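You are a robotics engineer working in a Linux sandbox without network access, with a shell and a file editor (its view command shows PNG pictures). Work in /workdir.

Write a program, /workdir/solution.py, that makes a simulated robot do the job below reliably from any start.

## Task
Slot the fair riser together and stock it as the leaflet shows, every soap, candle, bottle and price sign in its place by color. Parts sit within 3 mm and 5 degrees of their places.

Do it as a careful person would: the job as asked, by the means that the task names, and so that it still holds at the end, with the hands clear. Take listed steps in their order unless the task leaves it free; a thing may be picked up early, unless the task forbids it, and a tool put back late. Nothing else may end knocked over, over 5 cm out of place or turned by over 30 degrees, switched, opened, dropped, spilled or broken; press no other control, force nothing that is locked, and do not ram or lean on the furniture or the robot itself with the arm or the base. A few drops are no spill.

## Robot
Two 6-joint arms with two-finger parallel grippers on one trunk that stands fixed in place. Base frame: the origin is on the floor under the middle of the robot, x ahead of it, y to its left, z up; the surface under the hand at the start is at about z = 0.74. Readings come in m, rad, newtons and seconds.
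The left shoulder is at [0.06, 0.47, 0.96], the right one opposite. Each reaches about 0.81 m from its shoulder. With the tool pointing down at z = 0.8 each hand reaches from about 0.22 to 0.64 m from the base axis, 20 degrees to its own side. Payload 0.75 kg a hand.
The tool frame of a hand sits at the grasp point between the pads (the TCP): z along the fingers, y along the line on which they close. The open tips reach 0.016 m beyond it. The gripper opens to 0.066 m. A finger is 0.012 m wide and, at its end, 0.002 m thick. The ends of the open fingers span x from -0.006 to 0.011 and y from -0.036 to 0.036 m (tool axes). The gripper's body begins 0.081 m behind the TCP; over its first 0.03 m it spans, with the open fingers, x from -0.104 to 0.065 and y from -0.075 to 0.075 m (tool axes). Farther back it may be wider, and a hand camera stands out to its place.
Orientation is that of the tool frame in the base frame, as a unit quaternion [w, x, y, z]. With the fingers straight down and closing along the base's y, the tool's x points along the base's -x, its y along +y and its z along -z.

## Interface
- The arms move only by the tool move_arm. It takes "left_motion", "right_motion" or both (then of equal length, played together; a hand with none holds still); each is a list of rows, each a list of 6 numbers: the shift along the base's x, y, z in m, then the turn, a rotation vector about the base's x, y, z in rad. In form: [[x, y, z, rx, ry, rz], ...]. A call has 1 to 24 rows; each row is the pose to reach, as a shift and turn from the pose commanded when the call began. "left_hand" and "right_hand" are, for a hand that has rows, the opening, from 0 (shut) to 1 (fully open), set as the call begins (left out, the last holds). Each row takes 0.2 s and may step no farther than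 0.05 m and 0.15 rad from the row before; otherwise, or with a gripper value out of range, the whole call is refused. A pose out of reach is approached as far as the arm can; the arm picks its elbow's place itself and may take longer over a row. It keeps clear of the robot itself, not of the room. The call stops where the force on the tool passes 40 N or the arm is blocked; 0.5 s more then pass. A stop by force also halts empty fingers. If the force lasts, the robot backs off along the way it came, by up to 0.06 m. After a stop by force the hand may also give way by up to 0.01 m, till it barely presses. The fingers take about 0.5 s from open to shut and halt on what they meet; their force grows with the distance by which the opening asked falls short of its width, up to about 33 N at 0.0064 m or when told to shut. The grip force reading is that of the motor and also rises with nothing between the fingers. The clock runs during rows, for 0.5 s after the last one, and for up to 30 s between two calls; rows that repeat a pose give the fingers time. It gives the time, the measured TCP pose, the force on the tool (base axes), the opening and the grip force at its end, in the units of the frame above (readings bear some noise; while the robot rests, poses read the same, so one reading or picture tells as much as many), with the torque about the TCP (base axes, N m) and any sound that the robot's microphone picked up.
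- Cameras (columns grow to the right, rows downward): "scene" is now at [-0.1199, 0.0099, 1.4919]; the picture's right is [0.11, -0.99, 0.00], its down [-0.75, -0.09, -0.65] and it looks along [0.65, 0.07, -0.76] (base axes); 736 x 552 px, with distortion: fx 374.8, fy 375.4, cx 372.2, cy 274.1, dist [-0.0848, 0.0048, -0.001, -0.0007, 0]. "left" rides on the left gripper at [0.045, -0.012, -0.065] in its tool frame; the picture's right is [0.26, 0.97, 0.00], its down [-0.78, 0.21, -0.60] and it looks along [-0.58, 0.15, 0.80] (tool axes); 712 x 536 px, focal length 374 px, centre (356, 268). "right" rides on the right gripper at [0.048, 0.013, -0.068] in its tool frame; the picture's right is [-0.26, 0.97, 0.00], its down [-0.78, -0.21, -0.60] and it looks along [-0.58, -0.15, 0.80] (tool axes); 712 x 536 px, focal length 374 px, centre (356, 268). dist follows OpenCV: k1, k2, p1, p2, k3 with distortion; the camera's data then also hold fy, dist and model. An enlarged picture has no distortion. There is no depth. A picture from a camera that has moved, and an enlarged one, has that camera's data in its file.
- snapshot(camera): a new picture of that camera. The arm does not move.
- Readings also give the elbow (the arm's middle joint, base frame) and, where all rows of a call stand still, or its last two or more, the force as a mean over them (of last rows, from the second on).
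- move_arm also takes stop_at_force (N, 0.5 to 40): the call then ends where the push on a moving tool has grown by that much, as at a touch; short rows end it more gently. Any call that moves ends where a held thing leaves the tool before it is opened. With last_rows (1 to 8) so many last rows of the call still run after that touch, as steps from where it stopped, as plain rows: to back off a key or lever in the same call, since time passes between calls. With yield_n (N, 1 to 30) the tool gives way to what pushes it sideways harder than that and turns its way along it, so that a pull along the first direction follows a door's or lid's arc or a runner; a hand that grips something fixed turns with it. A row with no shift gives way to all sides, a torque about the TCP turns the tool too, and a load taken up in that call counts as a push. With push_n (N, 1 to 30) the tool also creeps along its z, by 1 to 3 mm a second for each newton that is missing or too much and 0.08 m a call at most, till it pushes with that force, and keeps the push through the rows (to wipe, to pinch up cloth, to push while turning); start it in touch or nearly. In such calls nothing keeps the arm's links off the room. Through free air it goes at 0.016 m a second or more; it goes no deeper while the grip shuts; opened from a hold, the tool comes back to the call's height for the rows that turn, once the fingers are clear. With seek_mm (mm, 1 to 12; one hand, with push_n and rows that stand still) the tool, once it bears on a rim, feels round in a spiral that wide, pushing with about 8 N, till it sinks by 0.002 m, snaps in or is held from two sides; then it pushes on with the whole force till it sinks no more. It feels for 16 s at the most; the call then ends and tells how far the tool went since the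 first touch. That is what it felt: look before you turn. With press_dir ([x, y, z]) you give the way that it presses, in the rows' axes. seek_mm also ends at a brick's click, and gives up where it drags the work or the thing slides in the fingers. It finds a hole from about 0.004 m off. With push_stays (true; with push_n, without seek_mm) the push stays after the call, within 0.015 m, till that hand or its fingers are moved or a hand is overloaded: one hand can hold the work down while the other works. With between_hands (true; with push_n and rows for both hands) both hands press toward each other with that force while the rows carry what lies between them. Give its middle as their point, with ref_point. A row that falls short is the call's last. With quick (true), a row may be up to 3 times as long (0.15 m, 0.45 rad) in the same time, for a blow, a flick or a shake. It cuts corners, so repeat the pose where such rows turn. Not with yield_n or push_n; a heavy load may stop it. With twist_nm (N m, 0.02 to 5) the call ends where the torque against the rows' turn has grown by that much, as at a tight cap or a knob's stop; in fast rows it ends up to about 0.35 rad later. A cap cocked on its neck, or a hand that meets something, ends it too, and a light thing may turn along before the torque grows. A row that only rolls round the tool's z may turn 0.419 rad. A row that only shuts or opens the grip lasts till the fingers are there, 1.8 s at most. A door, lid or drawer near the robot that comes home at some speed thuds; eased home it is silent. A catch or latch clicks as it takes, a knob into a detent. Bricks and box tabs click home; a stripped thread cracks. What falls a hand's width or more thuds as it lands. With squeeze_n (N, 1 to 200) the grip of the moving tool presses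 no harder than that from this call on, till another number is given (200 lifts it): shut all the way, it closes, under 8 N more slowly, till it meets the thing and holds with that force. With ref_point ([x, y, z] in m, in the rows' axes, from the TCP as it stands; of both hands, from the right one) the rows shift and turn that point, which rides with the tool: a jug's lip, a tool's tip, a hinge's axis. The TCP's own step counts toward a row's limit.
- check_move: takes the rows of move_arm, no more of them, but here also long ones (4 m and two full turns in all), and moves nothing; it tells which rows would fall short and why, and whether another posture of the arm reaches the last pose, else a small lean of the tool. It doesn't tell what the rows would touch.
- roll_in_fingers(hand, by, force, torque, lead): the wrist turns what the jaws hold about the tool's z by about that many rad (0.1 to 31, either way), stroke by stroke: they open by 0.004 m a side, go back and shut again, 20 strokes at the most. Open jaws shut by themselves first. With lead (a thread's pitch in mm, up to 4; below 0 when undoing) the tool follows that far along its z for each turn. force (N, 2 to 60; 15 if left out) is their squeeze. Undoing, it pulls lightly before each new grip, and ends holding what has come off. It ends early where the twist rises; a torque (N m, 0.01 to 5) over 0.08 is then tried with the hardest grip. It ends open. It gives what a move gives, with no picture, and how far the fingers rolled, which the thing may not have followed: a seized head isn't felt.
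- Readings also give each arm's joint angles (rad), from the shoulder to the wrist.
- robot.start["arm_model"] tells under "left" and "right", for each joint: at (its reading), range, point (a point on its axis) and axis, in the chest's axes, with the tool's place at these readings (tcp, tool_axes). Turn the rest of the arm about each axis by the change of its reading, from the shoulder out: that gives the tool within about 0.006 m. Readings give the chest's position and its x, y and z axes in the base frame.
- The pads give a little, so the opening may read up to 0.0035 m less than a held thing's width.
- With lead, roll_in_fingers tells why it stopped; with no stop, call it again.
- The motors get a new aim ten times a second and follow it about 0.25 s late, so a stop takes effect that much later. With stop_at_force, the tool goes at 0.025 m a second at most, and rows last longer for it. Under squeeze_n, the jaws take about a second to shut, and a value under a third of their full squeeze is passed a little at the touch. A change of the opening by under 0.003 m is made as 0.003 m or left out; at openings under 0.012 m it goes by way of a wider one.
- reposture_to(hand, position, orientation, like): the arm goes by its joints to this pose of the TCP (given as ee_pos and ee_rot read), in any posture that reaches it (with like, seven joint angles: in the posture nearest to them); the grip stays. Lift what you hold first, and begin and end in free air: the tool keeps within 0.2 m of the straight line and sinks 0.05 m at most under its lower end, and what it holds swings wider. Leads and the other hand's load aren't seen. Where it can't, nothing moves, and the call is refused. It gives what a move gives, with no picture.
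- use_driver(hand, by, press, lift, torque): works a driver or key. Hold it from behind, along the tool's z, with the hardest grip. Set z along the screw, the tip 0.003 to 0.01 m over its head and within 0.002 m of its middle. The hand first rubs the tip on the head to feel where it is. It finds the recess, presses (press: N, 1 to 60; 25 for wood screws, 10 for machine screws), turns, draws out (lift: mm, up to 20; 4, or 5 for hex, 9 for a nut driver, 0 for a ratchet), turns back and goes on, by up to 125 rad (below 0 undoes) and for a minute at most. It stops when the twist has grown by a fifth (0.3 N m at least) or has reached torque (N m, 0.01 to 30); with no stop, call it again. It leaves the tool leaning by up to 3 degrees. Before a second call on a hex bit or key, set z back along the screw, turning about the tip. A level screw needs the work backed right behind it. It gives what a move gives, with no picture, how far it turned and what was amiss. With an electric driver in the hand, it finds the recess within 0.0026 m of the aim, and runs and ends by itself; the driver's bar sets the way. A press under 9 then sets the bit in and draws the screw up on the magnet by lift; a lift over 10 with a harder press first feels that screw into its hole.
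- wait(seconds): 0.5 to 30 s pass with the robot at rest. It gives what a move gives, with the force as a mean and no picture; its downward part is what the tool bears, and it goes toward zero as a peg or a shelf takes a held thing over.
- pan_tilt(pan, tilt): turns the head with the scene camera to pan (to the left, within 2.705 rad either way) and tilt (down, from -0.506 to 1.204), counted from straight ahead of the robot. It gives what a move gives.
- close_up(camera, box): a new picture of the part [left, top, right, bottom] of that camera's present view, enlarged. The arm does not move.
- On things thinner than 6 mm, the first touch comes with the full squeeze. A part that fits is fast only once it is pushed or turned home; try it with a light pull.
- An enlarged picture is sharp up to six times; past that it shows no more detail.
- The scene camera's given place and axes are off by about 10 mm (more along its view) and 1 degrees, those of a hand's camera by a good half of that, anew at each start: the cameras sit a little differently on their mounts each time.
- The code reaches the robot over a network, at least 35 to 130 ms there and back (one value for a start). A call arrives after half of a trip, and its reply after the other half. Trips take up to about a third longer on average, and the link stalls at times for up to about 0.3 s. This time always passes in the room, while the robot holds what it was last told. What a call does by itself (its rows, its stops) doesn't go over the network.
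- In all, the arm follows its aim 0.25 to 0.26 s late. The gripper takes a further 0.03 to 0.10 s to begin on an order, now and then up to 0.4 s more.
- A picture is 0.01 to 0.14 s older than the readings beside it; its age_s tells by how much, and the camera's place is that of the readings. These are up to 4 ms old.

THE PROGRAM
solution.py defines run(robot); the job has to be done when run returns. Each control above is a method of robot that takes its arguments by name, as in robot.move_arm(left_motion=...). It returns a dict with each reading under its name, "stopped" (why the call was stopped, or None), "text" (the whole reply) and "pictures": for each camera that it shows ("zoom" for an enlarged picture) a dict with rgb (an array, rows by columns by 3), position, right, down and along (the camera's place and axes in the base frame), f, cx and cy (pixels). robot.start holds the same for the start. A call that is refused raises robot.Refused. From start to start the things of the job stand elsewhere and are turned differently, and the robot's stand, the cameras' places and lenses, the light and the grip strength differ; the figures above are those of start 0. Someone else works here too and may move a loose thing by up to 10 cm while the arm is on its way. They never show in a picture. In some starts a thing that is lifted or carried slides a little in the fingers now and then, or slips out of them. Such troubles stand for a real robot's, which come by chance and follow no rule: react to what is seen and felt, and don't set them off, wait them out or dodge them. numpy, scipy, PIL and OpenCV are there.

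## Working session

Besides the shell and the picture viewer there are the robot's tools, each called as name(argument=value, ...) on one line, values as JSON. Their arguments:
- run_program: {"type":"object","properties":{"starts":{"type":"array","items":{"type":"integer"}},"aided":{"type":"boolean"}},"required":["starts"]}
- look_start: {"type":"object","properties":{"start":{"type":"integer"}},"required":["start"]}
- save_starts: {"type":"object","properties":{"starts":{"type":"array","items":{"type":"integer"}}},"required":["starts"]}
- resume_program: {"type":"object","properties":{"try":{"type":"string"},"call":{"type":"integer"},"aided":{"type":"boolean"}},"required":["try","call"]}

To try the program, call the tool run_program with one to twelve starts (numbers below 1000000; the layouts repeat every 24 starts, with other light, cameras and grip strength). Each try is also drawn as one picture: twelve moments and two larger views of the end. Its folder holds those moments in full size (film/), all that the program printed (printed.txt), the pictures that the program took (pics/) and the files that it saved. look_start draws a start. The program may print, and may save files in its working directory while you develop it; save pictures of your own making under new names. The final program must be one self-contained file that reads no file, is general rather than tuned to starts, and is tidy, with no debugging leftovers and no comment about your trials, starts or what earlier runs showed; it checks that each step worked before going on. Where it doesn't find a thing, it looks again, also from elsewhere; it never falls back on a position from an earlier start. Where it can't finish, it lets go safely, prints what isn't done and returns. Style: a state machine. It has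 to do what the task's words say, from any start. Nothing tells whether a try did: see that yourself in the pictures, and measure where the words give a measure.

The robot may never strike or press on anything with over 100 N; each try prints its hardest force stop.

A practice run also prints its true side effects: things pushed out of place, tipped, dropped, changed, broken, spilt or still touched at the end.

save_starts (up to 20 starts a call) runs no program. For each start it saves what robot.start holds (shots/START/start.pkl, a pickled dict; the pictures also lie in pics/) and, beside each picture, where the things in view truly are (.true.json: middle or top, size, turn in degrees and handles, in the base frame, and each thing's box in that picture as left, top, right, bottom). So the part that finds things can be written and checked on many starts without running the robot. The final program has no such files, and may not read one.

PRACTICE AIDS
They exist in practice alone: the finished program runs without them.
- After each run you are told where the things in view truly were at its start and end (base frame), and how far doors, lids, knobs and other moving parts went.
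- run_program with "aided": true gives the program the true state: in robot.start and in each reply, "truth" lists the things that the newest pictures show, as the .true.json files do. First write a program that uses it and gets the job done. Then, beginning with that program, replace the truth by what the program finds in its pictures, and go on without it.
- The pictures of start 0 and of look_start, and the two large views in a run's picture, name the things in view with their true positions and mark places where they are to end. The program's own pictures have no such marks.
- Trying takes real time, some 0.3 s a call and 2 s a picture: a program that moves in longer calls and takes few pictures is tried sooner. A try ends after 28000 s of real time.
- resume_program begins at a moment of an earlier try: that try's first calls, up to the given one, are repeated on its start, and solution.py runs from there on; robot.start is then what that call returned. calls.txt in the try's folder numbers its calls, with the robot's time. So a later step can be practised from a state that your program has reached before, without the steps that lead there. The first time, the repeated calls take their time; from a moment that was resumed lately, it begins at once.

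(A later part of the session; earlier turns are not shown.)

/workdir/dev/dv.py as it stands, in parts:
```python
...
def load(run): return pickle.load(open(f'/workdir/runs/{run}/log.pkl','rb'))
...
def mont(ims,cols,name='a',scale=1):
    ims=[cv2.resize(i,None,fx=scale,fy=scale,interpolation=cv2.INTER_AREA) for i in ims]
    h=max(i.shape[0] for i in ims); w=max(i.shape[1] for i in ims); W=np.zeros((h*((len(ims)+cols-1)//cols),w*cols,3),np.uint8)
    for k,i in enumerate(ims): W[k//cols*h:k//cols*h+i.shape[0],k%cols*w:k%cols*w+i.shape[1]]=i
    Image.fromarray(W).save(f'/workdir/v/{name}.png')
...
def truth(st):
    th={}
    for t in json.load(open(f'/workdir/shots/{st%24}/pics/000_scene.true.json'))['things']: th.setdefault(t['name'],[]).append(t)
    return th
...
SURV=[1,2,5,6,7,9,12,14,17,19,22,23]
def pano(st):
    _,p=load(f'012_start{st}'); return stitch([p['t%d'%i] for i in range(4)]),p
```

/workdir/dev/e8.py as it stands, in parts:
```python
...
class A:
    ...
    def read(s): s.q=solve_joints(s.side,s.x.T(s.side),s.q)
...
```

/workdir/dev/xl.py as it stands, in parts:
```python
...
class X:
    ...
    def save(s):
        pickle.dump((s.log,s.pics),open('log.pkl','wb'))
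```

```bash
cd /workdir/dev; cat e8.py e9.py xl.py
```

```text
import sys,time,pickle; sys.path.insert(0,'/workdir/dev')
exec(open('/workdir/dev/src/a_geometry.py').read()); exec(open('/workdir/dev/src/b_kinematics.py').read())
from xl import X,reading,R2quat,lookpose,campose
class A:
    def __init__(s,x,side): s.x=x; s.side=side; s.q=solve_joints(side,x.T(side)); s.aim=s.q.copy(); s.dir=np.zeros(6); s.bias=np.zeros(6); s.data=[]
    def read(s): s.q=solve_joints(s.side,s.x.T(s.side),s.q)
    def rep(s,T):
        q=solve_joints(s.side,T); s.x.call('reposture_to',hand=s.side,position=T[:3,3].tolist(),orientation=R2quat(T[:3,:3]),like=np.insert(q,2,0).tolist())
        s.aim=q; s.q=q; s.read(); sag,play=joint_drag(s.side,s.q); s.dir=np.clip((s.aim-s.q+sag)/play,-1,1)
    def send(s,aims,**k):
        for i in range(0,len(aims),24):
            C=forward(s.side,s.aim); r=s.x.call('move_arm',**{s.side+'_motion':[difference(C,forward(s.side,a)).tolist() for a in aims[i:i+24]]},**k); s.aim=aims[i:i+24][-1]
            if r['stopped']: print('STOP',r['stopped']); break
        s.read(); return r
    def go(s,T,step=0.03,hold=1,free=True,**k):
        A0=forward(s.side,s.q); d=difference(A0,T); n=int(max(1,np.ceil(np.linalg.norm(d[:3])/step),np.ceil(np.linalg.norm(d[3:])/0.11)))
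        q=s.q; q0=q; aims=[]
        for i in range(1,n+1):
            qn=solve_joints(s.side,between(A0,T,i/n),q); sag,play=joint_drag(s.side,qn)
            s.dir=np.clip(s.dir+(qn-q)/0.001,-1,1); aims.append(qn-sag+play*s.dir+s.bias); dq=qn-q; q=qn
        r=s.send(aims+[aims[-1]]*hold,**k)
        if free and not r['stopped']:
            s.data.append((s.side,s.aim.copy(),s.q.copy(),s.dir.copy(),q-q0))
            s.bias=s.bias+np.where(abs(s.dir)>.99,q-s.q,0)*0.8
        e=difference(T,forward(s.side,s.q)); print(s.side,'err',(e*1e3).round(1),'bias',(s.bias*1e3).round(0),r[s.side+'_contact_force'],r[s.side+'_gripper_width']); return r
    def grip(s,w,n=3,**k): return s.send([s.aim]*n,**{s.side+'_hand':w},**k)
def zoom(x,name,cam,P,half):
    p=x.last[cam]; T=campose(p); c=apply(inverse(T),P); n=c[:2]/c[2]; k=p.get('dist',[0])[0]; n=n*(1+k*(n@n))
    u=n*p['f']+[p['cx'],p['cy']]; h=half/c[2]*p['f']; H,W=p['rgb'].shape[:2]; hh=np.array([h,h*H/W]); u=np.clip(u,hh,[W,H]-hh)
    return x.pic(name,cam,np.r_[u-hh,u+hh])
def run(robot):
    x=X(robot); x.last={}; L=A(x,'left'); R=A(x,'right')
    try:
        x.pic('openL','left'); x.pic('openR','right')
        R.rep(frame([0.33,-0.33,1.06],-UP,LEFT))
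        x.last['scene']=x.pic('sc','scene'); eye=np.array(x.last['scene']['position'])
        P=np.array([0.36,0.0,1.10]); v=unit(P+0.1*LEFT-eye); z=unit(-LEFT-v*(v@-LEFT))
        for i,y in enumerate([v,np.cross(z,v),-np.cross(z,v)]):
            L.rep(frame(P,z,y)); zoom(x,'g%d'%i,'scene',P+0.11*LEFT,0.19)
        L.grip(0.12); zoom(x,'g3','scene',P+0.06*LEFT,0.12); zoom(x,'g4','scene',P+0.3*LEFT,0.35); L.grip(1)
        L.rep(frame([0.33,0.35,1.0],-UP,LEFT))
        G=np.array([0.468+0.035,-0.164,0.749+0.095]); z=np.array([np.sin(.7),0,-np.cos(.7)]); T=frame(G,z,LEFT)
        R.rep(shifted(T,-0.12*z+0.06*UP)); R.grip(0.36); R.go(shifted(T,-0.06*z)); R.go(shifted(T,-0.05*z)); x.pic('pre','right'); zoom(x,'pres','scene',G,0.2)
        R.go(T,0.015); R.go(T); zoom(x,'at','scene',G,0.2); r=R.grip(0,5); print(r['text']); zoom(x,'shut','scene',G,0.2); x.pic('shutr','right')
        R.go(shifted(T,0.05*UP),0.01); zoom(x,'lift','scene',G,0.2); x.pic('liftr','right'); R.go(shifted(T,0.1*UP))
        T2=twist(np.r_[-0.07,0.06,0.12,0,0,1.2],G)@T; R.go(T2); x.pic('showr','right')
        O=T2@inverse(T)@place(468,-164,749)
        zoom(x,'show','scene',apply(O,[0,0,.1]),0.19)
        for i,c in enumerate([(-.08,.03),(0,.05),(.08,.04),(.1,.2),(.07,.12)]): zoom(x,'show%d'%i,'scene',apply(O,[c[0],0,c[1]]),0.07)
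        # face-on to the left hand's camera
        T3=twist(np.r_[-0.05,0.10,0.12,0,0,0.1],G)@T; R.go(T3); O=T3@inverse(T)@place(468,-164,749)
        C=apply(O,[-0.02,0.3,0.16]); L.rep(lookpose('left',C,apply(O,[0,0,-0.0]),UP)); x.last['left']=x.pic('face','left')
        zoom(x,'faceall','left',apply(O,[0,0,.1]),0.19)
        for i,c in enumerate([(-.09,.03),(-.03,.05),(.03,.09),(.08,.02),(.1,.2),(.08,.12)]): zoom(x,'face%d'%i,'left',apply(O,[c[0],0,c[1]]),0.055)
        L.rep(frame([0.33,0.35,1.0],-UP,LEFT))
        O=place(499,-40,763+12); T4=O@inverse(place(468,-164,749))@T; R.go(shifted(T4,0.02*UP)); R.go(T4); R.go(T4); zoom(x,'hov','scene',apply(O,[0,0,.08]),0.17); zoom(x,'hov1','scene',apply(O,[0,0,0]),0.08); x.pic('hovr','right')
    finally: x.save(); pickle.dump(L.data+R.data,open('data.pkl','wb'))
import sys,time,pickle; sys.path.insert(0,'/workdir/dev')
exec(open('/workdir/dev/src/a_geometry.py').read()); exec(open('/workdir/dev/src/b_kinematics.py').read())
from xl import X,reading,R2quat,lookpose,campose
def run(robot):
    x=X(robot)
    for h in('left','right'):
        x.pics['start_'+h]=dict(robot.start['pictures'][h],r={a:b for a,b in robot.start.items() if a not in('pictures','text')})
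    try:
        for side,T in(('left',frame([0.36,0.40,1.17],[0.35,-0.1,-1],LEFT)),('right',frame([0.33,-0.27,1.2],[0.35,0.2,-1],LEFT))):
            x.call('reposture_to',hand=side,position=T[:3,3].tolist(),orientation=R2quat(T[:3,:3]),like=np.insert(solve_joints(side,T),2,0).tolist())
        x.call('pan_tilt',pan=0.15,tilt=0.88)
        p=x.pic('wide','scene'); T=campose(p)
        def px(P):
            c=apply(inverse(T),P); n=c[:,:2]/c[:,2:]; r2=(n*n).sum(1)[:,None]; k=p['dist']; return n*(1+k[0]*r2+k[1]*r2*r2)*p['f']+[p['cx'],p['cy']]
        for i,y in enumerate([0.64,0.28,-0.05,-0.38]):
            u=px(np.array([[a,y+b,z] for a,z in((0.22,.74),(0.68,0.80)) for b in(-.17,.17)])); c=(u.min(0)+u.max(0))/2; h=max(np.ptp(u[:,0]),np.ptp(u[:,1])*4/3)/2; hh=np.array([h,h*.75]); c=np.clip(c,hh,[736,552]-hh)
            x.pic('t%d'%i,'scene',np.r_[c-hh,c+hh])
        x.pic('pl','left'); x.pic('pr','right')
    finally: x.save()
import numpy as np, cv2, json
from scipy.spatial.transform import Rotation as Rot
def rotm(v): return cv2.Rodrigues(np.asarray(v,float).reshape(3,1))[0]
def rotv(R): return Rot.from_matrix(R).as_rotvec()
def pose(p=(0,0,0),R=None):
    T=np.eye(4); T[:3,3]=p
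    if R is not None: T[:3,:3]=R
    return T
def inv(T):
    return pose(-T[:3,:3].T@T[:3,3],T[:3,:3].T)
def unit(v):
    v=np.asarray(v,float); return v/np.linalg.norm(v)
def quat2R(q): return Rot.from_quat([q[1],q[2],q[3],q[0]]).as_matrix()
def R2quat(R):
    q=Rot.from_matrix(R).as_quat(); return [float(q[3]),float(q[0]),float(q[1]),float(q[2])]
def ortho(M):
    u,s,vt=np.linalg.svd(M); return u@vt
def campose(p): return pose(p['position'],ortho(np.array([p['right'],p['down'],p['along']]).T))
def reading(r,s): return pose(r[s+'_ee_pos'],quat2R(r[s+'_ee_rot']))
def back(p,uv,z=None,plane=None,T=None):
    T=campose(p) if T is None else T
    uv=np.atleast_2d(np.asarray(uv,float))
    K=np.array([[p['f'],0,p['cx']],[0,p.get('fy',p['f']),p['cy']],[0,0,1]])
    n=cv2.undistortPoints(uv.reshape(-1,1,2),K,np.asarray(p.get('dist',np.zeros(5)),float)).reshape(-1,2)
    d=np.c_[n,np.ones(len(n))]@T[:3,:3].T
    ax,val=(2,z) if plane is None else plane
    t=(val-T[ax,3])/d[:,ax]
    return T[:3,3]+d*t[:,None]
SIGN={'left':-1.0,'right':1.0}
UP_ARM=np.hypot(0.3,0.06); ARM_OFF=np.arctan2(0.06,0.3); FORE=0.3; HAND=0.1997
QLO=np.array([-3.054,-1.815,0.035,-3.054,-1.8326,-3.054]); QHI=np.array([3.054,1.2217,3.107,3.054,2.199,3.054])
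def Rx(a): c,s=np.cos(a),np.sin(a); return np.array([[1,0,0],[0,c,-s],[0,s,c]])
def Ry(a): c,s=np.cos(a),np.sin(a); return np.array([[c,0,s],[0,1,0],[-s,0,c]])
def Rz(a): c,s=np.cos(a),np.sin(a); return np.array([[c,-s,0],[s,c,0],[0,0,1]])
def shoulder(side): return np.array([0.06,-0.47*SIGN[side],0.96])
def fk(side,q,full=False):
    s=SIGN[side]; R1=Rz(s*q[0]); S=shoulder(side)
    E=S+R1@Ry(q[1]+ARM_OFF)@[0,0,UP_ARM]
    R3=R1@Ry(q[1]+q[2]-np.pi/2); W=E+R3@[FORE,0,0]
    R4=R3@Rx(s*q[3]); R5=R4@Ry(q[4]); R=R5@Rx(s*q[5])@Ry(np.pi/2)
    T=pose(W+R[:,2]*HAND,R)
    if full: return T,[S,S,E,W,W,W],[np.array([0,0,s]),R1[:,1],R1[:,1],s*R3[:,0],R4[:,1],s*R5[:,0]]
    return T
def ik(side,T,flip=False):
    s=SIGN[side]; d=T[:3,3]-HAND*T[:3,2]-shoulder(side); r=np.hypot(d[0],d[1]); L=np.linalg.norm(d)
    if L>UP_ARM+FORE-1e-4: return None
    az=np.arctan2(d[1],d[0])
    bend=np.arccos(np.clip((L*L-UP_ARM**2-FORE**2)/(2*UP_ARM*FORE),-1,1))
    q2=np.arctan2(r,d[2])-np.arctan2(FORE*np.sin(bend),UP_ARM+FORE*np.cos(bend))-ARM_OFF
    q3=bend+ARM_OFF
    M=(Rz(az)@Ry(q2+q3-np.pi/2)).T@T[:3,:3]@Ry(-np.pi/2)
    k=-1 if flip else 1
    q5=k*np.arccos(np.clip(M[0,0],-1,1)); q4=np.arctan2(k*M[1,0],-k*M[2,0]); q6=np.arctan2(k*M[0,1],k*M[0,2])
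    return np.array([s*az,q2,q3,s*q4,q5,s*q6])
def joints(r,side): return np.delete(np.array(r[side+'_joint angles']),2)
HE={'left':pose([0.0475,-0.0125,-0.0678],ortho(np.array([[0.256,-0.776,-0.577],[0.967,0.205,0.153],[0,-0.597,0.802]]))),
    'right':pose([0.0475,0.0125,-0.0678],ortho(np.array([[-0.256,-0.776,-0.577],[0.967,-0.205,-0.153],[0,-0.597,0.802]])))}
def tool(p,z,x):
    z=unit(z); x=np.asarray(x,float); x=unit(x-z*(x@z)); return pose(p,np.array([x,np.cross(z,x),z]).T)
def lookpose(side,C,P,down):
    a=unit(np.array(P,float)-C); d=np.asarray(down,float); d=unit(d-a*(d@a))
    return pose(C,np.array([np.cross(d,a),d,a]).T)@inv(HE[side])
import pickle
from PIL import Image
np.set_printoptions(precision=4,suppress=True,linewidth=200)
class X:
    def __init__(s,robot):
        s.robot=robot; s.r=robot.start; s.log=[]; s.pics={}
    def call(s,name,**k):
        r=getattr(s.robot,name)(**k)
        if 'left_ee_pos' in r: s.r=r
        s.log.append((name,k,{a:b for a,b in r.items() if a!='pictures'}))
        return r
    def T(s,side): return reading(s.r,side)
    def go(s,side,T,step=0.04,rstep=0.12,**k):
        A=s.T(side); d=T[:3,3]-A[:3,3]; w=rotv(T[:3,:3]@A[:3,:3].T)
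        n=int(max(1,np.ceil(np.linalg.norm(d)/step),np.ceil(np.linalg.norm(w)/rstep)))
        while n>0:
            m=min(n,24)
            rows=[[float(x) for x in np.r_[d,w]*(i/n)] for i in range(1,m+1)]
            r=s.call('move_arm',**{side+'_motion':rows},**k)
            d=d*(1-m/n); w=w*(1-m/n); n-=m
            if r['stopped']: print('stopped',r['stopped']); break
        return r
    def rep(s,side,T):
        q=ik(side,T)
        return s.call('reposture_to',hand=side,position=[float(x) for x in T[:3,3]],orientation=R2quat(T[:3,:3]),like=[float(x) for x in np.insert(q,2,0)])
    def pic(s,name,cam,box=None):
        r=s.call('snapshot',camera=cam) if box is None else s.call('close_up',camera=cam,box=[float(b) for b in box])
        p=dict(r['pictures'][cam if box is None else 'zoom']); p['cam']=cam
        p['r']={a:b for a,b in s.r.items() if a not in('pictures','text')}
        s.pics[name]=p; Image.fromarray(p['rgb']).save(name+'.png'); return p
    def save(s):
        pickle.dump((s.log,s.pics),open('log.pkl','wb'))
```

```bash
cd /workdir/dev; cat vis0.py; cat k2.py; cat g7.py; cat g6.py
```

```text
from xl import *
MM=0.001
def apply(T,P): return np.asarray(P)@T[:3,:3].T+T[:3,3]
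def twist(d,pivot):
    R=rotm(d[3:]); return pose(pivot+d[:3]-R@pivot,R)
class Shape:
    STEP=1.2*MM
    def __init__(s):
        s.points=np.zeros((0,3)); s.tangents=np.zeros((0,3)); s.boxes=[]; s.rounds=[]; s.eid=np.zeros(0,int); s.names=[]
    def add(s,P,Tn,name):
        s.points=np.vstack([s.points,P]); s.tangents=np.vstack([s.tangents,Tn]); s.eid=np.r_[s.eid,np.full(len(P),len(s.names))]; s.names.append(name)
    def line(s,a,b):
        a,b=np.array(a,float)*MM,np.array(b,float)*MM; L=np.linalg.norm(b-a)
        n=max(1,int((L-1.5*MM)/s.STEP)); t=0.5+(np.arange(n)-(n-1)/2)*s.STEP/L
        s.add(a+np.outer(t,b-a),np.tile((b-a)/L,(n,1)),(a/MM,b/MM))
    def loop(s,P):
        for a,b in zip(P,list(P[1:])+[P[0]]): s.line(a,b)
    def rect(s,x,y,w,h,z): s.loop([(x-w/2,y-h/2,z),(x+w/2,y-h/2,z),(x+w/2,y+h/2,z),(x-w/2,y+h/2,z)])
    def ring(s,x,y,z,r):
        a=np.linspace(0,2*np.pi,int(2*np.pi*r*MM/s.STEP),endpoint=False); c,sn=np.cos(a),np.sin(a)
        s.add(np.c_[x+r*c,y+r*sn,z+0*a]*MM,np.c_[-sn,c,0*a],('ring',x,y,z,r))
    def box(s,lo,hi): s.boxes.append(np.array([lo,hi],float)*MM)
    def block(s,w,h,z0,z1,x=0,y=0):
        s.box((x-w/2,y-h/2,z0),(x+w/2,y+h/2,z1)); s.rect(x,y,w,h,z0); s.rect(x,y,w,h,z1)
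        for i in(-1,1):
            for j in(-1,1): s.line((x+i*w/2,y+j*h/2,z0),(x+i*w/2,y+j*h/2,z1))
class Thing:
    def __init__(s,name,shape,T): s.name=name; s.shape=shape; s.pose=T
class View:
    def __init__(s,p,T=None):
        s.rgb=p['rgb']; s.f=p['f']; s.c=np.array([p['cx'],p['cy']])-0.5; s.pose=campose(p) if T is None else T
        s.img=cv2.GaussianBlur(s.rgb.astype(np.float32),(0,0),0.7); s.size=np.array(s.rgb.shape[1::-1]); s.mask=None
    def project(s,P):
        C=apply(inv(s.pose),P); return C[...,:2]/np.maximum(C[...,2:],1e-4)*s.f+s.c,C[...,2]
    def rays(s,uv):
        uv=np.atleast_2d(uv); return np.c_[(uv-s.c)/s.f,np.ones(len(uv))]@s.pose[:3,:3].T
    def hit(s,uv,val,ax=2,T=np.eye(4)):
        Ti=inv(T); d=s.rays(uv)@Ti[:3,:3].T; o=apply(Ti,s.pose[:3,3]); return o+d*((val-o[ax])/d[:,ax])[:,None]
def hidden(eye,P,things):
    out=np.zeros(len(P),bool)
    for t in things:
        if not t.shape.boxes: continue
        Ti=inv(t.pose); o=apply(Ti,eye); d=apply(Ti,P)-o; L=np.linalg.norm(d,axis=1); iv=1/np.where(abs(d)<1e-9,1e-9,d)
        for lo,hi in t.shape.boxes:
            a=(lo+0.15*MM-o)*iv; b=(hi-0.15*MM-o)*iv
            t0=np.minimum(a,b).max(1); t1=np.maximum(a,b).min(1)
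            out|=(t0<t1)&(t1>0)&(t0<1-0.3*MM/L)
    return out
def samples(v,t,things,gap=5):
    P=apply(t.pose,t.shape.points); uv,z=v.project(P)
    ok=(z>0.02)&(uv>4).all(1)&(uv<v.size-5).all(1)
    i=np.nonzero(ok)[0]
    if v.mask is not None: i=i[~v.mask[uv[i,1].astype(int),uv[i,0].astype(int)]]
    st=np.linalg.norm(v.project(P[i]+t.shape.tangents[i]@t.pose[:3,:3].T*Shape.STEP)[0]-uv[i],axis=1)
    cs=np.floor(np.cumsum(np.minimum(st,gap))/gap); i=i[np.diff(cs,prepend=-1)>0]
    return i[~hidden(v.pose[:3,3],P[i],things)]
def geometry(v,t,i):
    P=apply(t.pose,t.shape.points[i]); uv,z=v.project(P)
    tn=v.project(P+t.shape.tangents[i]@t.pose[:3,:3].T*1e-4)[0]-uv; tn/=np.linalg.norm(tn,axis=1)[:,None]+1e-12
    n=np.c_[-tn[:,1],tn[:,0]]
    g=np.c_[n*v.f,-(n*(uv-v.c)).sum(1)]/z[:,None]@v.pose[:3,:3].T
    return P,uv,tn,n,g
def peaks(v,uv,tn,n,R,K=5):
    s=np.arange(-R-2,R+3,dtype=np.float32); prof=0
    for a in(-2,0,2):
        m=(uv[:,None]+s[None,:,None]*n[:,None]+a*tn[:,None]).astype(np.float32)
        prof=prof+cv2.remap(v.img,m,None,cv2.INTER_LINEAR,borderMode=cv2.BORDER_REPLICATE)/3
    G=np.linalg.norm(prof[:,2:]-prof[:,:-2],axis=2)/2
    a,b,c=G[:,:-2],G[:,1:-1],G[:,2:]
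    off=s[2:-2]+np.clip(0.5*(a-c)/np.minimum(a-2*b+c,-1e-6),-.5,.5)
    w=np.where((b>=a)&(b>c),b*b/(b*b+36),0)
    k=np.argsort(-w,axis=1)[:,:K]
    return np.take_along_axis(off,k,1),np.take_along_axis(w,k,1)
class Unknown:
    def __init__(s,members,pivot,sigma):
        s.members=members; s.pivot=np.array(pivot,float); s.sigma=np.array(sigma,float); s.d=np.zeros(6)
    def move(s,d):
        M=twist(d,s.pivot); s.pivot=s.pivot+d[:3]; s.d=s.d+d
        for m in s.members: m.pose=M@m.pose
def measure(views,things,scene,unk,R,gap=5):
    J,O,W,tag=[],[],[],[]
    for v in views:
        for t in things:
            i=samples(v,t,scene,gap)
            if len(i)==0: continue
            P,uv,tn,n,g=geometry(v,t,i); o,w=peaks(v,uv,tn,n,R)
            J.append(np.hstack([((t in u.members)-(v in u.members))*np.c_[g,np.cross(P-u.pivot,g)]*u.sigma for u in unk]))
            O.append(o); W.append(w); tag.append((v,t,i))
    return np.vstack(J),np.vstack(O),np.vstack(W),tag
def search(J,O,W,x0,R,rng,n=1500):
    k=rng.permutation(len(J))[:400]; J,O,W=J[k],O[k],W[k]
    s=np.arange(-R,R+1); mean=np.zeros(J.shape[1]); cov=np.eye(len(mean)); row=np.arange(len(J))
    for sg in np.geomspace(max(R/5,1.5),1.2,6):
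        L=(W[:,:,None]*np.exp(-0.5*((s-O[:,:,None])/sg)**2)).max(1); L-=L.mean(1,keepdims=True); L[:,[0,-1]]=0
        X=mean+rng.standard_normal((n,len(mean)))@np.linalg.cholesky(cov+1e-9*np.eye(len(mean))).T; X[0]=mean
        sc=L[row,np.clip(np.rint(X@J.T).astype(int)+R,0,2*R)].mean(1)-0.002*((X+x0)**2).sum(1)
        top=X[np.argsort(-sc)[:n//40]]; mean=top[:8].mean(0); cov=1.5*np.cov(top.T)
    return mean
def fit(views,things,scene,unk,reach=(30,10)):
    rng=np.random.default_rng(0)
    sig=np.concatenate([u.sigma for u in unk]); X0=lambda:np.concatenate([u.d for u in unk])/sig
    def step(x):
        for k,u in enumerate(unk): u.move((x*sig)[6*k:6*k+6])
    for R in reach:
        J,O,W,_=measure(views,things,scene,unk,R,8); step(search(J,O,W,X0(),R,rng))
    for R,sgs in((8,(3,2.5,2,1.5)),(5,(1.5,1.2,1,1)),(4,(1,.8,.8,.8))):
        J,O,W,tag=measure(views,things,scene,unk,R); x=np.zeros(len(sig)); x0=X0()
        for sg in sgs:
            E=O-(J@x)[:,None]; p=W*np.exp(-0.5*(E/sg)**2); k=p.argmax(1); r=np.arange(len(k)); w=p[r,k]; e=E[r,k]
            H=(J.T*w)@J/4+np.eye(len(x)); x=x+np.linalg.solve(H,(J.T*w)@e/4-(x+x0))
        step(x)
    return dict(score=w.mean(),n=len(w),rms=np.sqrt((w*e*e).sum()/w.sum()),tag=tag,w=w,e=e,cov=np.linalg.inv(H)*np.outer(sig,sig))
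def overlay(v,things,scene=None,k=1):
    im=cv2.resize(v.rgb,None,fx=k,fy=k,interpolation=cv2.INTER_CUBIC)
    for t in things:
        i=samples(v,t,scene or things,3)
        for u in (v.project(apply(t.pose,t.shape.points[i]))[0]+0.5)*k-0.5: cv2.circle(im,(int(round(u[0])),int(round(u[1]))),0 if k==1 else 1,(255,0,255),-1)
    return im
def darkmask(v):
    m=(v.rgb.max(2)<110)&(np.ptp(v.rgb.astype(int),axis=2)<35)
    m=cv2.morphologyEx(m.astype(np.uint8),cv2.MORPH_OPEN,np.ones((15,15)))
    return cv2.dilate(m,np.ones((11,11)))>0
def rectify(v,T,xr,yr,z,ppm=4):
    xs=np.arange(xr[0],xr[1],1/ppm)+0.5/ppm; ys=np.arange(yr[1],yr[0],-1/ppm)-0.5/ppm
    P=np.stack(np.broadcast_arrays(xs[None],ys[:,None],z),-1)*MM
    return cv2.remap(v.rgb,v.project(apply(T,P))[0].astype(np.float32),None,cv2.INTER_CUBIC)
def load(run): return pickle.load(open(f'/workdir/runs/{run}/log.pkl','rb'))
def edge_report(views,t,scene,plane_axis=2,R=8,only=None,minn=6):
    """median in-plane place of each model edge, as measured"""
    res={}
    for v in views:
        i=samples(v,t,scene,3)
        if not len(i): continue
        P,uv,tn,n,g=geometry(v,t,i); o,w=peaks(v,uv,tn,n,R)
        k=(w*np.exp(-0.5*(o/(R/2))**2)).argmax(1); r=np.arange(len(k)); o=o[r,k]; w=w[r,k]
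        ax=np.zeros(3); ax[plane_axis]=1
        d=np.cross(t.shape.tangents[i],ax); s=((d@t.pose[:3,:3].T)*g).sum(1)
        for j in np.nonzero((w>0.4)&(abs(s)>0.3*np.linalg.norm(g,axis=1)))[0]:
            res.setdefault(t.shape.eid[i[j]],[]).append((t.shape.points[i[j]]+d[j]*o[j]/s[j])/MM)
    for e,P in sorted(res.items()):
        P=np.array(P); nm=t.shape.names[e]
        if len(P)<minn: continue
        if isinstance(nm[0],str):
            for _ in range(4):
                c=np.linalg.lstsq(np.c_[2*P[:,:2],np.ones(len(P))],(P[:,:2]**2).sum(1),rcond=None)[0]; rr=np.sqrt(c[2]+c[0]**2+c[1]**2)
                er=abs(np.linalg.norm(P[:,:2]-c[:2],axis=1)-rr); P=P[er<=np.percentile(er,85)]
            print('  ',nm,'-> c %.2f %.2f r %.2f'%(c[0],c[1],rr),len(P))
        else:
            a,b=nm
            if only and not only(a,b): continue
            d=abs(np.cross(unit(b-a),ax)); k=d.argmax()
            print('  ',a,b,'xyz'[k],'%.2f -> %.2f (%.2f) n=%d'%((a[k]+b[k])/2,np.median(P[:,k]),np.subtract(*np.percentile(P[:,k],[75,25])),len(P)))
FV=dict(A=(7.97,0.47,16),B=(-1.92,0.26,15.65),C=(8.04,2.27,16),D=(14.4,15.29,-15),E=(-16.14,4.14,-25),F=(13.9,3.82,-15))
def fingers(w):
    S=Shape()
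    for sg in(-1,1):
        for k in('CD','BE','AB','AF'): S.line(*[(FV[c][0],sg*(FV[c][1]+w/2),FV[c][2]) for c in k])
    return S
def handeye(p,h,w=66):
    v=View(p,HE[h].copy()); u=Unknown([v],v.pose[:3,3],[.006]*3+[.012]*3); r=fit([v],[Thing('f',fingers(w),np.eye(4))],[],[u],(90,40,15)); return v.pose
def shelf(kind):
    s=Shape(); s.block(310,58,0,12)
    for x in(-136,136): s.rect(x,0,9.2,25.2,12)
    s.rect(96,0,44,6.2,12)
    for x in(-95,-32,31):
        if kind=='soap': s.rect(x,0,48.2,22.2,12)
        else: s.ring(x,0,12,{'bottle':19.3,'candle':23.35}[kind])
    return s
base=Shape(); base.block(255,310,0,14)
for y in(-136,136): base.rect(-3,y,141.2,9.2,14)
def truth(st):
    th={}
    for t in json.load(open(f'/workdir/shots/{st%24}/pics/000_scene.true.json'))['things']: th.setdefault(t['name'],[]).append(t)
    return th
def tpose(t,dyaw=0): return pose([t['centre'][0],t['centre'][1],t['foot_top_z'][0]],Rz(np.radians(t['yaw']+dyaw)))
from vis0 import *
out=pickle.load(open('/tmp/k1.pkl','rb'))
def jac(side,q):
    T,P,A=fk(side,q,True); return np.array([np.r_[np.cross(a,T[:3,3]-p),a] for p,a in zip(P,A)]).T
def grav(side,q):
    T,P,A=fk(side,q,True); S,E,W=P[0],P[2],P[3]
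    ms=[(1,0.8,(S+E)/2+0.15*(E-S)),(2,0.75,E+0.55*(W-E)),(5,0.7,W+0.085*T[:3,2]-0.01*T[:3,0])]
    return np.array([sum(m*9.81*np.cross(c-P[j],[0,0,-1])@A[j] for last,m,c in ms if j<=last) for j in range(6)])
for st,D in out.items():
    D=[d for d in D if d['n'][0]=='c' and d['score']>0.55]
    print('start',st,len(D))
    E=[];G=[]
    for d in D:
        q=ik('left',d['R']); e=np.r_[d['T'][:3,3]-d['R'][:3,3],rotv(d['T'][:3,:3]@d['R'][:3,:3].T)]
        d['J']=jac('left',q); d['e']=e; d['g']=grav('left',q); E.append(np.linalg.solve(d['J'],e)); G.append(d['g'])
    E=np.array(E);G=np.array(G)
    print(' joint err mean',E.mean(0)*1000,'sd',E.std(0)*1000)
    print(' cart err mean',np.mean([d['e'] for d in D],0)*1000,'sd',np.std([d['e'] for d in D],0)*1000)
    W=np.array([1,1,1,.15,.15,.15])
    def cols(d,kind):
        R=d['R'][:3,:3]; p=d['R'][:3,3]; c=[]
        c.append(np.vstack([np.eye(3),np.zeros((3,3))]))
        c.append(np.r_[np.cross([0,0,1],p),0,0,1][:,None])
        if 'j' in kind: c.append(d['J'])
        if 't' in kind: c.append(np.block([[R,np.zeros((3,3))],[np.zeros((3,3)),R]]))
        if 'g' in kind: c.append((d['J']*d['g'])[:,1:])
        if 'b' in kind: c.append((d['J']*np.tanh(d['g']/0.03))[:,3:])
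        if 's' in kind: c.append(d['J']*d['q'])
        return np.hstack(c)*W[:,None]
    for kind in ['j','jt','jtg','jtgb','jtgbs']:
        A=np.vstack([cols(d,kind) for d in D]); y=np.concatenate([d['e']*W for d in D])
        x=np.linalg.solve(A.T@A+np.eye(A.shape[1])*(.0003/.02)**2,A.T@y); r=(y-A@x).reshape(-1,6)/W
        print(' ',kind,'res',(r.std(0)*1000).round(2), '' if kind not in('jt','jtgb') else (x*1000).round(1))
# friction
for st in (0,3):
    log,pics=load(f'008_start{st}'); S=pickle.load(open(f'../shots/{st}/start.pkl','rb')); C=reading(S,'left'); rows=[]
    for name,k,r in log:
        if name!='move_arm': continue
        d=np.array(k['left_motion'][-1]); C=pose(C[:3,3]+d[:3],rotm(d[3:])@C[:3,:3]); R=reading(r,'left'); q=ik('left',R)
        e=ik('left',C)-q; tau=jac('left',q).T@np.r_[r['left_contact_force'],r['left_ft_torque']]
        rows.append(np.r_[e,tau,grav('left',q)])
    rows=np.array(rows)
    for j in range(6):
        A=np.c_[rows[:,j],np.ones(len(rows))]; x=np.linalg.lstsq(A,rows[:,6+j],rcond=None)[0]
        print(st,'joint',j,'kp %.1f off %.1f mrad res %.3f'%(x[0],-x[1]/x[0]*1000,(A@x-rows[:,6+j]).std()),'err pct',np.percentile(rows[:,j]*1000,[2,10,25,50,75,90,98]).round(1))
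from dv import *
import xl,vis0
_,pics=load('011_start0'); _,p7=load('007_start0')
def build(p):
    s=Shape(); top=[-125,p['zf'],p['xr']-p['wr'],p['zr'],p['xr']+p['wr'],p['zf']]
    for i in range(3):
        z=p['z0']+i*p['dz']; x=p['x0']+i*p['dx']; top+=[x-p['ds'],z,x-p['wt'],z+p['ht'],x+p['wt'],z]
    top+=[p['xp'],225,p['xh']-p['wr'],p['zh'],p['xh']+p['wr'],225,125]
    s.plate(8,top,[-125,p['zb'],p['b0'],0,p['b1'],p['zb'],125],p['c']); return s
P=dict(zf=35,xr=-111.4,wr=3.6,zr=21,z0=41,dz=36,x0=-63,dx=64,ds=32,wt=12,ht=12,xp=98,xh=111.4,zh=201,zb=10.3,b0=-72.6,b1=67,c=0.4)
side=build(P)
G=np.array([0.468+0.035,-0.164,0.749+0.095]); z=np.array([np.sin(.7),0,-np.cos(.7)]); T=frame(G,z,LEFT); H=inverse(T)@place(468,-164,749)
t=B('s',side,place(468,-164,749)); VV=[];UU=[]
for n,names in [('show',['show']+['show%d'%i for i in range(5)]),('face',['faceall']+['face%d'%i for i in range(6)])]:
    O=xl.reading(pics[n]['r'],'right')@H
    if n=='face': O=twist(np.array([0.0087,-0.0204,-0.0145,-0.0646,0.009,0.0011]),O[:3,3])@O
    M=t.pose@inverse(O)
    V=[View(pics[k],M@campose(pics[k])) for k in names]; u=Unknown(V,t.pose[:3,3]+[0,0,.1],12,2)
    best=None; P0=[v.pose.copy() for v in V]; rng=np.random.default_rng(0)
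    for k in range(12):
        for v,p in zip(V,P0): v.pose=p.copy()
        u=Unknown(V,t.pose[:3,3]+[0,0,.1],12,2); u.move(rng.standard_normal(6)*u.spread*.4*(k>0)); sc=Fit(V[:1],[t],[t],[u],(50,25,10)).score()[0]; print(round(sc,2),end=' ')
        if best is None or sc>best[0]: best=(sc,[v.pose.copy() for v in V])
    for v,p in zip(V,best[1]): v.pose=p
    u=Unknown(V,t.pose[:3,3]+[0,0,.1],3,.7)
    f=Fit(V,[t],[t],[u],(20,10)); print(f.score(),u.change); VV+=V[1:]; UU.append(u)
f=PFit(VV,[t],[t],UU,build,P,{k:1.5 if k!='c' else .3 for k in P},[t])
f=PFit(VV,[t],[t],UU,build,f.p,{k:1.5 if k!='c' else .3 for k in P},[t])

mont([overlay(v,[t],gap=2) for v in [VV[0],VV[3],VV[5],VV[6],VV[7],VV[8]]],3,scale=.8)
from dv import *
import xl
_,pics=load('011_start0')
side=Shape(); side.plate(8,[-125,38,-113,22,-106,38,-93.5,46,-72.5,58,-48.5,46,-28.5,84,-8,96,16,84,34.5,122,54.5,134,78.5,122,99,225,108.3,204,115.5,225,125],[-125,11,-72,0,68,11,125],0.9)
G=np.array([0.468+0.035,-0.164,0.749+0.095]); z=np.array([np.sin(.7),0,-np.cos(.7)]); T=frame(G,z,LEFT); H=inverse(T)@place(468,-164,749)
O=xl.reading(pics['show']['r'],'right')@H
rel=only(side,lambda P,T,k:(k!=INNER)&((abs(T[:,2])>.9)|(P[:,2]<1.5)|(P[:,2]>223)))
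t2=B('s',rel,O)
V2=[View(pics[n],campose(pics[n])) for n in ['show']+['show%d'%i for i in range(5)]]
u=Unknown([t2],O[:3,3]+[0,0,.1],12,1); f=Fit(V2[:1],[t2],[t2],[u],(50,25,10)); print(f.score(),u.change); f=Fit(V2,[t2],[t2],[u],(25,10)); print(f.score(),u.change)
t2.shape=side; report(V2[1:],t2,[t2],LEFT,R=16)
mont([overlay(v,[t2]) for v in V2],3,scale=.8)
F=t2.pose@pose([0,0.003,0],about(0,np.pi/2))
ims=[grid(rectify(V2[0],F,(-135,135),(-10,235),3.4),(-135,135),(-10,235),3.4,10)]
O=xl.reading(pics['face']['r'],'right')@H; t=B('s',only(side,lambda P,T,k:(k!=INNER)&((abs(T[:,2])>.9)|(P[:,2]<13))),O)
V=[View(pics[n],campose(pics[n])) for n in ['faceall']+['face%d'%i for i in range(6)]]
u=Unknown([t],O[:3,3],10,2); f=Fit(V[:1],[t],[t],[u],(50,25,10)); print(f.score(),u.change); f=Fit(V,[t],[t],[u],(15,)); print(f.score(),u.change)
F=t.pose@pose([0,0.003,0],about(0,np.pi/2))
ims+=[grid(rectify(V[0],F,(-135,135),(-10,235),3.4),(-135,135),(-10,235),3.4,10)]
mont(ims,2)
```

View /workdir/start0/pics/000_scene.png

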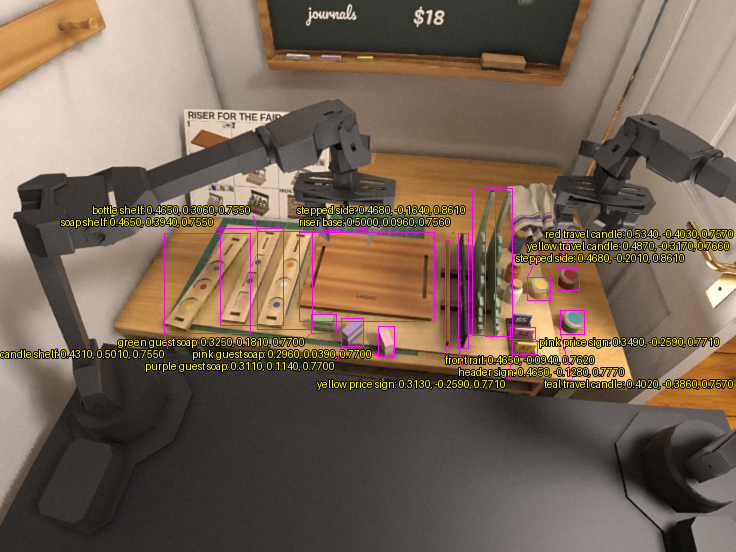

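```bash
cd /workdir; python -c "
exec(open('dev/dv.py').read())
v,p=pano(1); Image.fromarray(v.rgb).save('v/a.png')
print(json.dumps(json.load(open('shots/1/pics/000_scene.true.json')))[:3500])
"
```

```text
{"time_s": 0.0, "things": [{"name": "riser base", "centre": [0.55, 0.146, 0.756], "size": [0.31, 0.255, 0.014], "yaw": -90.0, "tilt": 0, "foot_top_z": [0.749, 0.763], "box": [291, 264, 424, 352]}, {"name": "stepped side", "centre": [0.518, -0.114, 0.861], "size": [0.25, 0.008, 0.225], "yaw": 0.0, "tilt": 0, "foot_top_z": [0.749, 0.974], "box": [459, 225, 478, 365]}, {"name": "stepped side", "centre": [0.518, -0.151, 0.861], "size": [0.25, 0.008, 0.225], "yaw": 0.0, "tilt": 0, "foot_top_z": [0.749, 0.974], "box": [473, 226, 494, 368]}, {"name": "front rail", "centre": [0.515, -0.044, 0.762], "size": [0.31, 0.006, 0.026], "yaw": 0.0, "tilt": 0, "foot_top_z": [0.749, 0.775], "box": [429, 275, 438, 376]}, {"name": "header sign", "centre": [0.515, -0.078, 0.777], "size": [0.31, 0.006, 0.056], "yaw": 0.0, "tilt": 0, "foot_top_z": [0.749, 0.805], "box": [445, 269, 452, 379]}, {"name": "soap shelf", "centre": [0.515, 0.444, 0.755], "size": [0.31, 0.058, 0.012], "yaw": 0.0, "tilt": 0, "foot_top_z": [0.749, 0.761], "box": [215, 260, 282, 350]}, {"name": "pink guest soap", "centre": [0.375, 0.061, 0.77], "size": [0.046, 0.02, 0.042], "yaw": -90.0, "tilt": 0, "foot_top_z": [0.749, 0.791], "box": [375, 349, 397, 369]}, {"name": "green guest soap", "centre": [0.375, 0.231, 0.77], "size": [0.046, 0.02, 0.042], "yaw": -90.0, "tilt": 0, "foot_top_z": [0.749, 0.791], "box": [301, 339, 325, 360]}, {"name": "purple guest soap", "centre": [0.351, 0.15, 0.77], "size": [0.046, 0.02, 0.042], "yaw": -134.0, "tilt": 0, "foot_top_z": [0.749, 0.791], "box": [335, 349, 355, 377]}, {"name": "pink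 price sign", "centre": [0.399, -0.209, 0.771], "size": [0.042, 0.005, 0.04], "yaw": -90.0, "tilt": 0, "foot_top_z": [0.751, 0.791], "box": [494, 359, 517, 371]}, {"name": "candle shelf", "centre": [0.548, 0.61, 0.753], "size": [0.31, 0.058, 0.012], "yaw": -16.0, "tilt": 5, "foot_top_z": [0.74, 0.765], "box": [153, 249, 246, 329]}, {"name": "yellow travel candle", "centre": [0.57, -0.33, 0.757], "size": [0.045, 0.045, 0.034], "yaw": 0.0, "tilt": 0, "foot_top_z": [0.74, 0.774], "box": [534, 307, 555, 329]}, {"name": "red travel candle", "centre": [0.651, -0.347, 0.757], "size": [0.045, 0.045, 0.034], "yaw": 79.0, "tilt": 0, "foot_top_z": [0.74, 0.774], "box": [535, 289, 556, 307]}, {"name": "teal travel candle", "centre": [0.451, -0.348, 0.757], "size": [0.045, 0.045, 0.034], "yaw": 4.0, "tilt": 0, "foot_top_z": [0.74, 0.774], "box": [549, 345, 573, 369]}, {"name": "yellow price sign", "centre": [0.363, -0.209, 0.771], "size": [0.042, 0.005, 0.04], "yaw": -90.0, "tilt": 0, "foot_top_z": [0.751, 0.791], "box": [495, 372, 519, 385]}, {"name": "bottle shelf", "centre": [0.515, 0.356, 0.755], "size": [0.31, 0.058, 0.012], "yaw": 0.0, "tilt": 0, "foot_top_z": [0.749, 0.761], "box": [249, 263, 310, 355]}]}
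```

View /workdir/v/a.png

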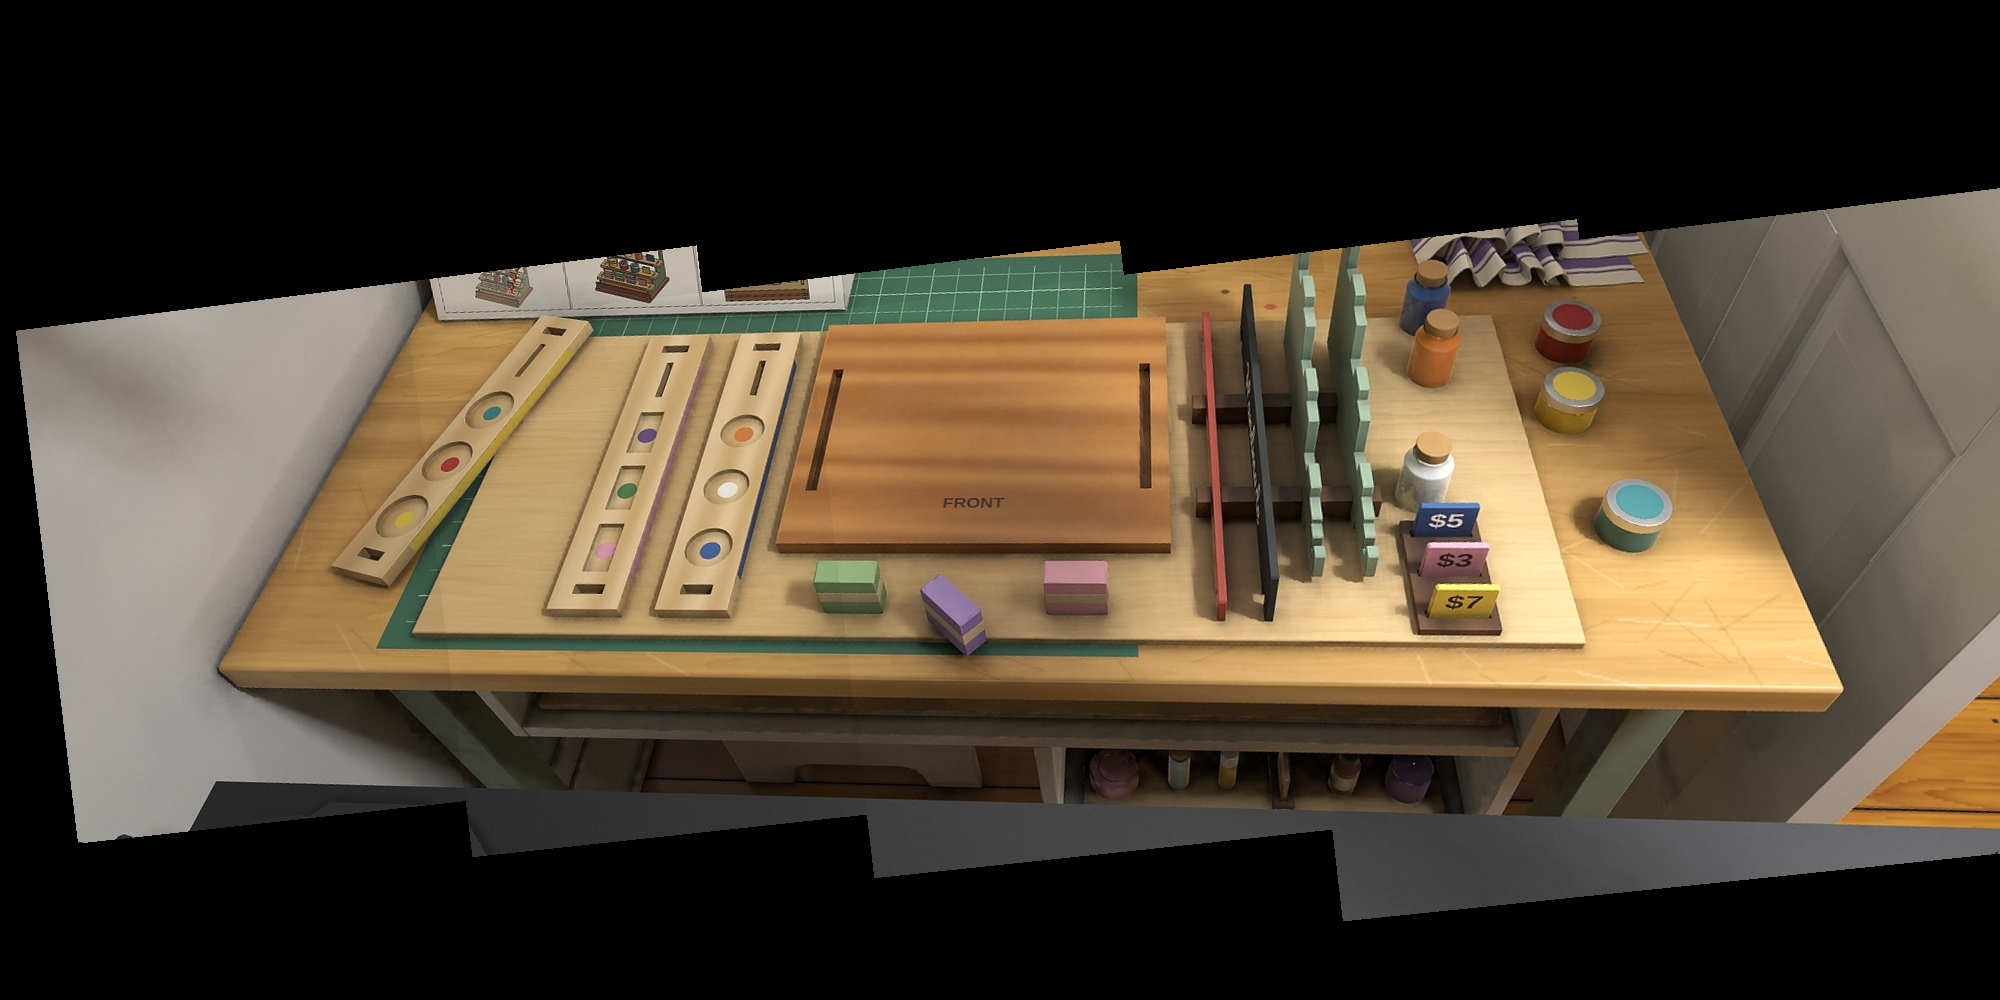

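```bash
cd /workdir; python -c "
exec(open('dev/dv.py').read())
ims=[]
for st in SURV:
    v,p=pano(st); im=v.rgb[180:820,100:1900].copy(); cv2.putText(im,str(st),(20,60),0,2,(255,255,0),3); ims.append(im)
mont(ims,2,scale=.55)
for st in range(24):
    t=truth(st); b=t['riser base'][0]; s=t['stepped side'][0]
    print(st,b['centre'][:2],b['yaw'],s['centre'][:2],[(n.split()[0],x[0]['centre'][:2],x[0]['yaw'],x[0]['tilt']) for n,x in t.items() if 'shelf' in n])
"
```

```text
0 [0.5, 0.096] -90.0 [0.468, -0.164] [('soap', [0.465, 0.394], 0.0, 0), ('candle', [0.431, 0.501], -9.0, 0), ('bottle', [0.465, 0.306], 0.0, 0)]
1 [0.55, 0.146] -90.0 [0.518, -0.114] [('soap', [0.515, 0.444], 0.0, 0), ('candle', [0.548, 0.61], -16.0, 5), ('bottle', [0.515, 0.356], 0.0, 0)]
2 [0.513, 0.189] -90.0 [0.48, -0.071] [('soap', [0.48, 0.487], 0.0, 0), ('candle', [0.47, 0.664], -174.0, 6), ('bottle', [0.479, 0.399], 0.0, 0)]
3 [0.499, 0.196] -90.0 [0.468, -0.064] [('soap', [0.465, 0.494], 0.0, 0), ('candle', [0.465, 0.582], 0.0, 0), ('bottle', [0.465, 0.406], 0.0, 0)]
4 [0.5, 0.096] -90.0 [0.468, -0.164] [('soap', [0.465, 0.394], 0.0, 0), ('candle', [0.465, 0.482], 0.0, 0), ('bottle', [0.465, 0.306], 0.0, 0)]
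5 [0.45, 0.146] -90.0 [0.418, -0.114] [('soap', [0.395, 0.437], 0.0, 0), ('candle', [0.437, 0.61], 29.0, 4), ('bottle', [0.415, 0.356], 0.0, 0)]
6 [0.444, 0.054] -91.0 [0.408, -0.206] [('soap', [0.415, 0.352], -1.0, 0), ('candle', [0.409, 0.52], -161.0, 5), ('bottle', [0.413, 0.264], -1.0, 0)]
7 [0.515, 0.184] 90.0 [0.468, -0.064] [('soap', [0.465, 0.494], 0.0, 0), ('candle', [0.518, 0.667], -44.0, 3), ('bottle', [0.465, 0.406], 0.0, 0)]
8 [0.45, 0.096] -90.0 [0.418, -0.164] [('soap', [0.415, 0.394], 0.0, 0), ('candle', [0.405, 0.474], 2.0, 0), ('bottle', [0.415, 0.306], 0.0, 0)]
9 [0.5, 0.246] -90.0 [0.468, -0.014] [('soap', [0.465, 0.544], 0.0, 0), ('candle', [0.487, 0.641], -177.0, 0), ('bottle', [0.465, 0.456], 0.0, 0)]
10 [0.45, 0.146] -90.0 [0.418, -0.114] [('soap', [0.415, 0.444], 0.0, 0), ('candle', [0.44, 0.55], 172.0, 0), ('bottle', [0.415, 0.356], 0.0, 0)]
11 [0.456, 0.18] -91.0 [0.423, -0.08] [('soap', [0.424, 0.478], -1.0, 0), ('candle', [0.432, 0.589], 14.0, 0), ('bottle', [0.424, 0.39], -1.0, 0)]
12 [0.511, 0.196] -90.0 [0.477, -0.063] [('soap', [0.478, 0.495], 0.0, 0), ('candle', [0.496, 0.653], -29.0, 4), ('bottle', [0.477, 0.407], 0.0, 0)]
13 [0.507, 0.2] -91.0 [0.469, -0.059] [('soap', [0.48, 0.499], -1.0, 0), ('candle', [0.462, 0.652], 153.0, 5), ('bottle', [0.478, 0.411], -1.0, 0)]
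14 [0.443, 0.163] -89.0 [0.417, -0.098] [('soap', [0.403, 0.46], 1.0, 0), ('candle', [0.402, 0.548], 1.0, 0), ('bottle', [0.405, 0.372], 1.0, 0)]
15 [0.5, 0.146] -90.0 [0.468, -0.114] [('soap', [0.465, 0.444], 0.0, 0), ('candle', [0.465, 0.532], 0.0, 0), ('bottle', [0.465, 0.356], 0.0, 0)]
16 [0.451, 0.157] -90.0 [0.419, -0.103] [('soap', [0.417, 0.455], 0.0, 0), ('candle', [0.417, 0.543], 0.0, 0), ('bottle', [0.447, 0.366], 1.0, 0)]
17 [0.45, 0.046] -90.0 [0.418, -0.214] [('soap', [0.415, 0.344], 0.0, 0), ('candle', [0.405, 0.517], -180.0, 0), ('bottle', [0.415, 0.256], 0.0, 0)]
18 [0.449, 0.146] -90.0 [0.418, -0.114] [('soap', [0.415, 0.444], 0.0, 0), ('candle', [0.415, 0.532], 0.0, 0), ('bottle', [0.415, 0.356], 0.0, 0)]
19 [0.45, 0.146] -90.0 [0.418, -0.114] [('soap', [0.415, 0.444], 0.0, 0), ('candle', [0.373, 0.57], -15.0, 0), ('bottle', [0.415, 0.356], 0.0, 0)]
20 [0.5, 0.196] -90.0 [0.468, -0.064] [('soap', [0.465, 0.494], 0.0, 0), ('candle', [0.425, 0.654], -158.0, 5), ('bottle', [0.465, 0.406], 0.0, 0)]
21 [0.45, 0.096] -90.0 [0.418, -0.164] [('soap', [0.415, 0.394], 0.0, 0), ('candle', [0.415, 0.482], 0.0, 0), ('bottle', [0.415, 0.306], 0.0, 0)]
22 [0.582, 0.135] -174.0 [0.418, -0.114] [('soap', [0.415, 0.444], 0.0, 0), ('candle', [0.383, 0.592], -2.0, 13), ('bottle', [0.415, 0.356], 0.0, 0)]
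23 [0.45, 0.146] -90.0 [0.418, -0.114] [('soap', [0.415, 0.444], 0.0, 0), ('candle', [0.369, 0.602], 24.0, 5), ('bottle', [0.415, 0.356], 0.0, 0)]
```

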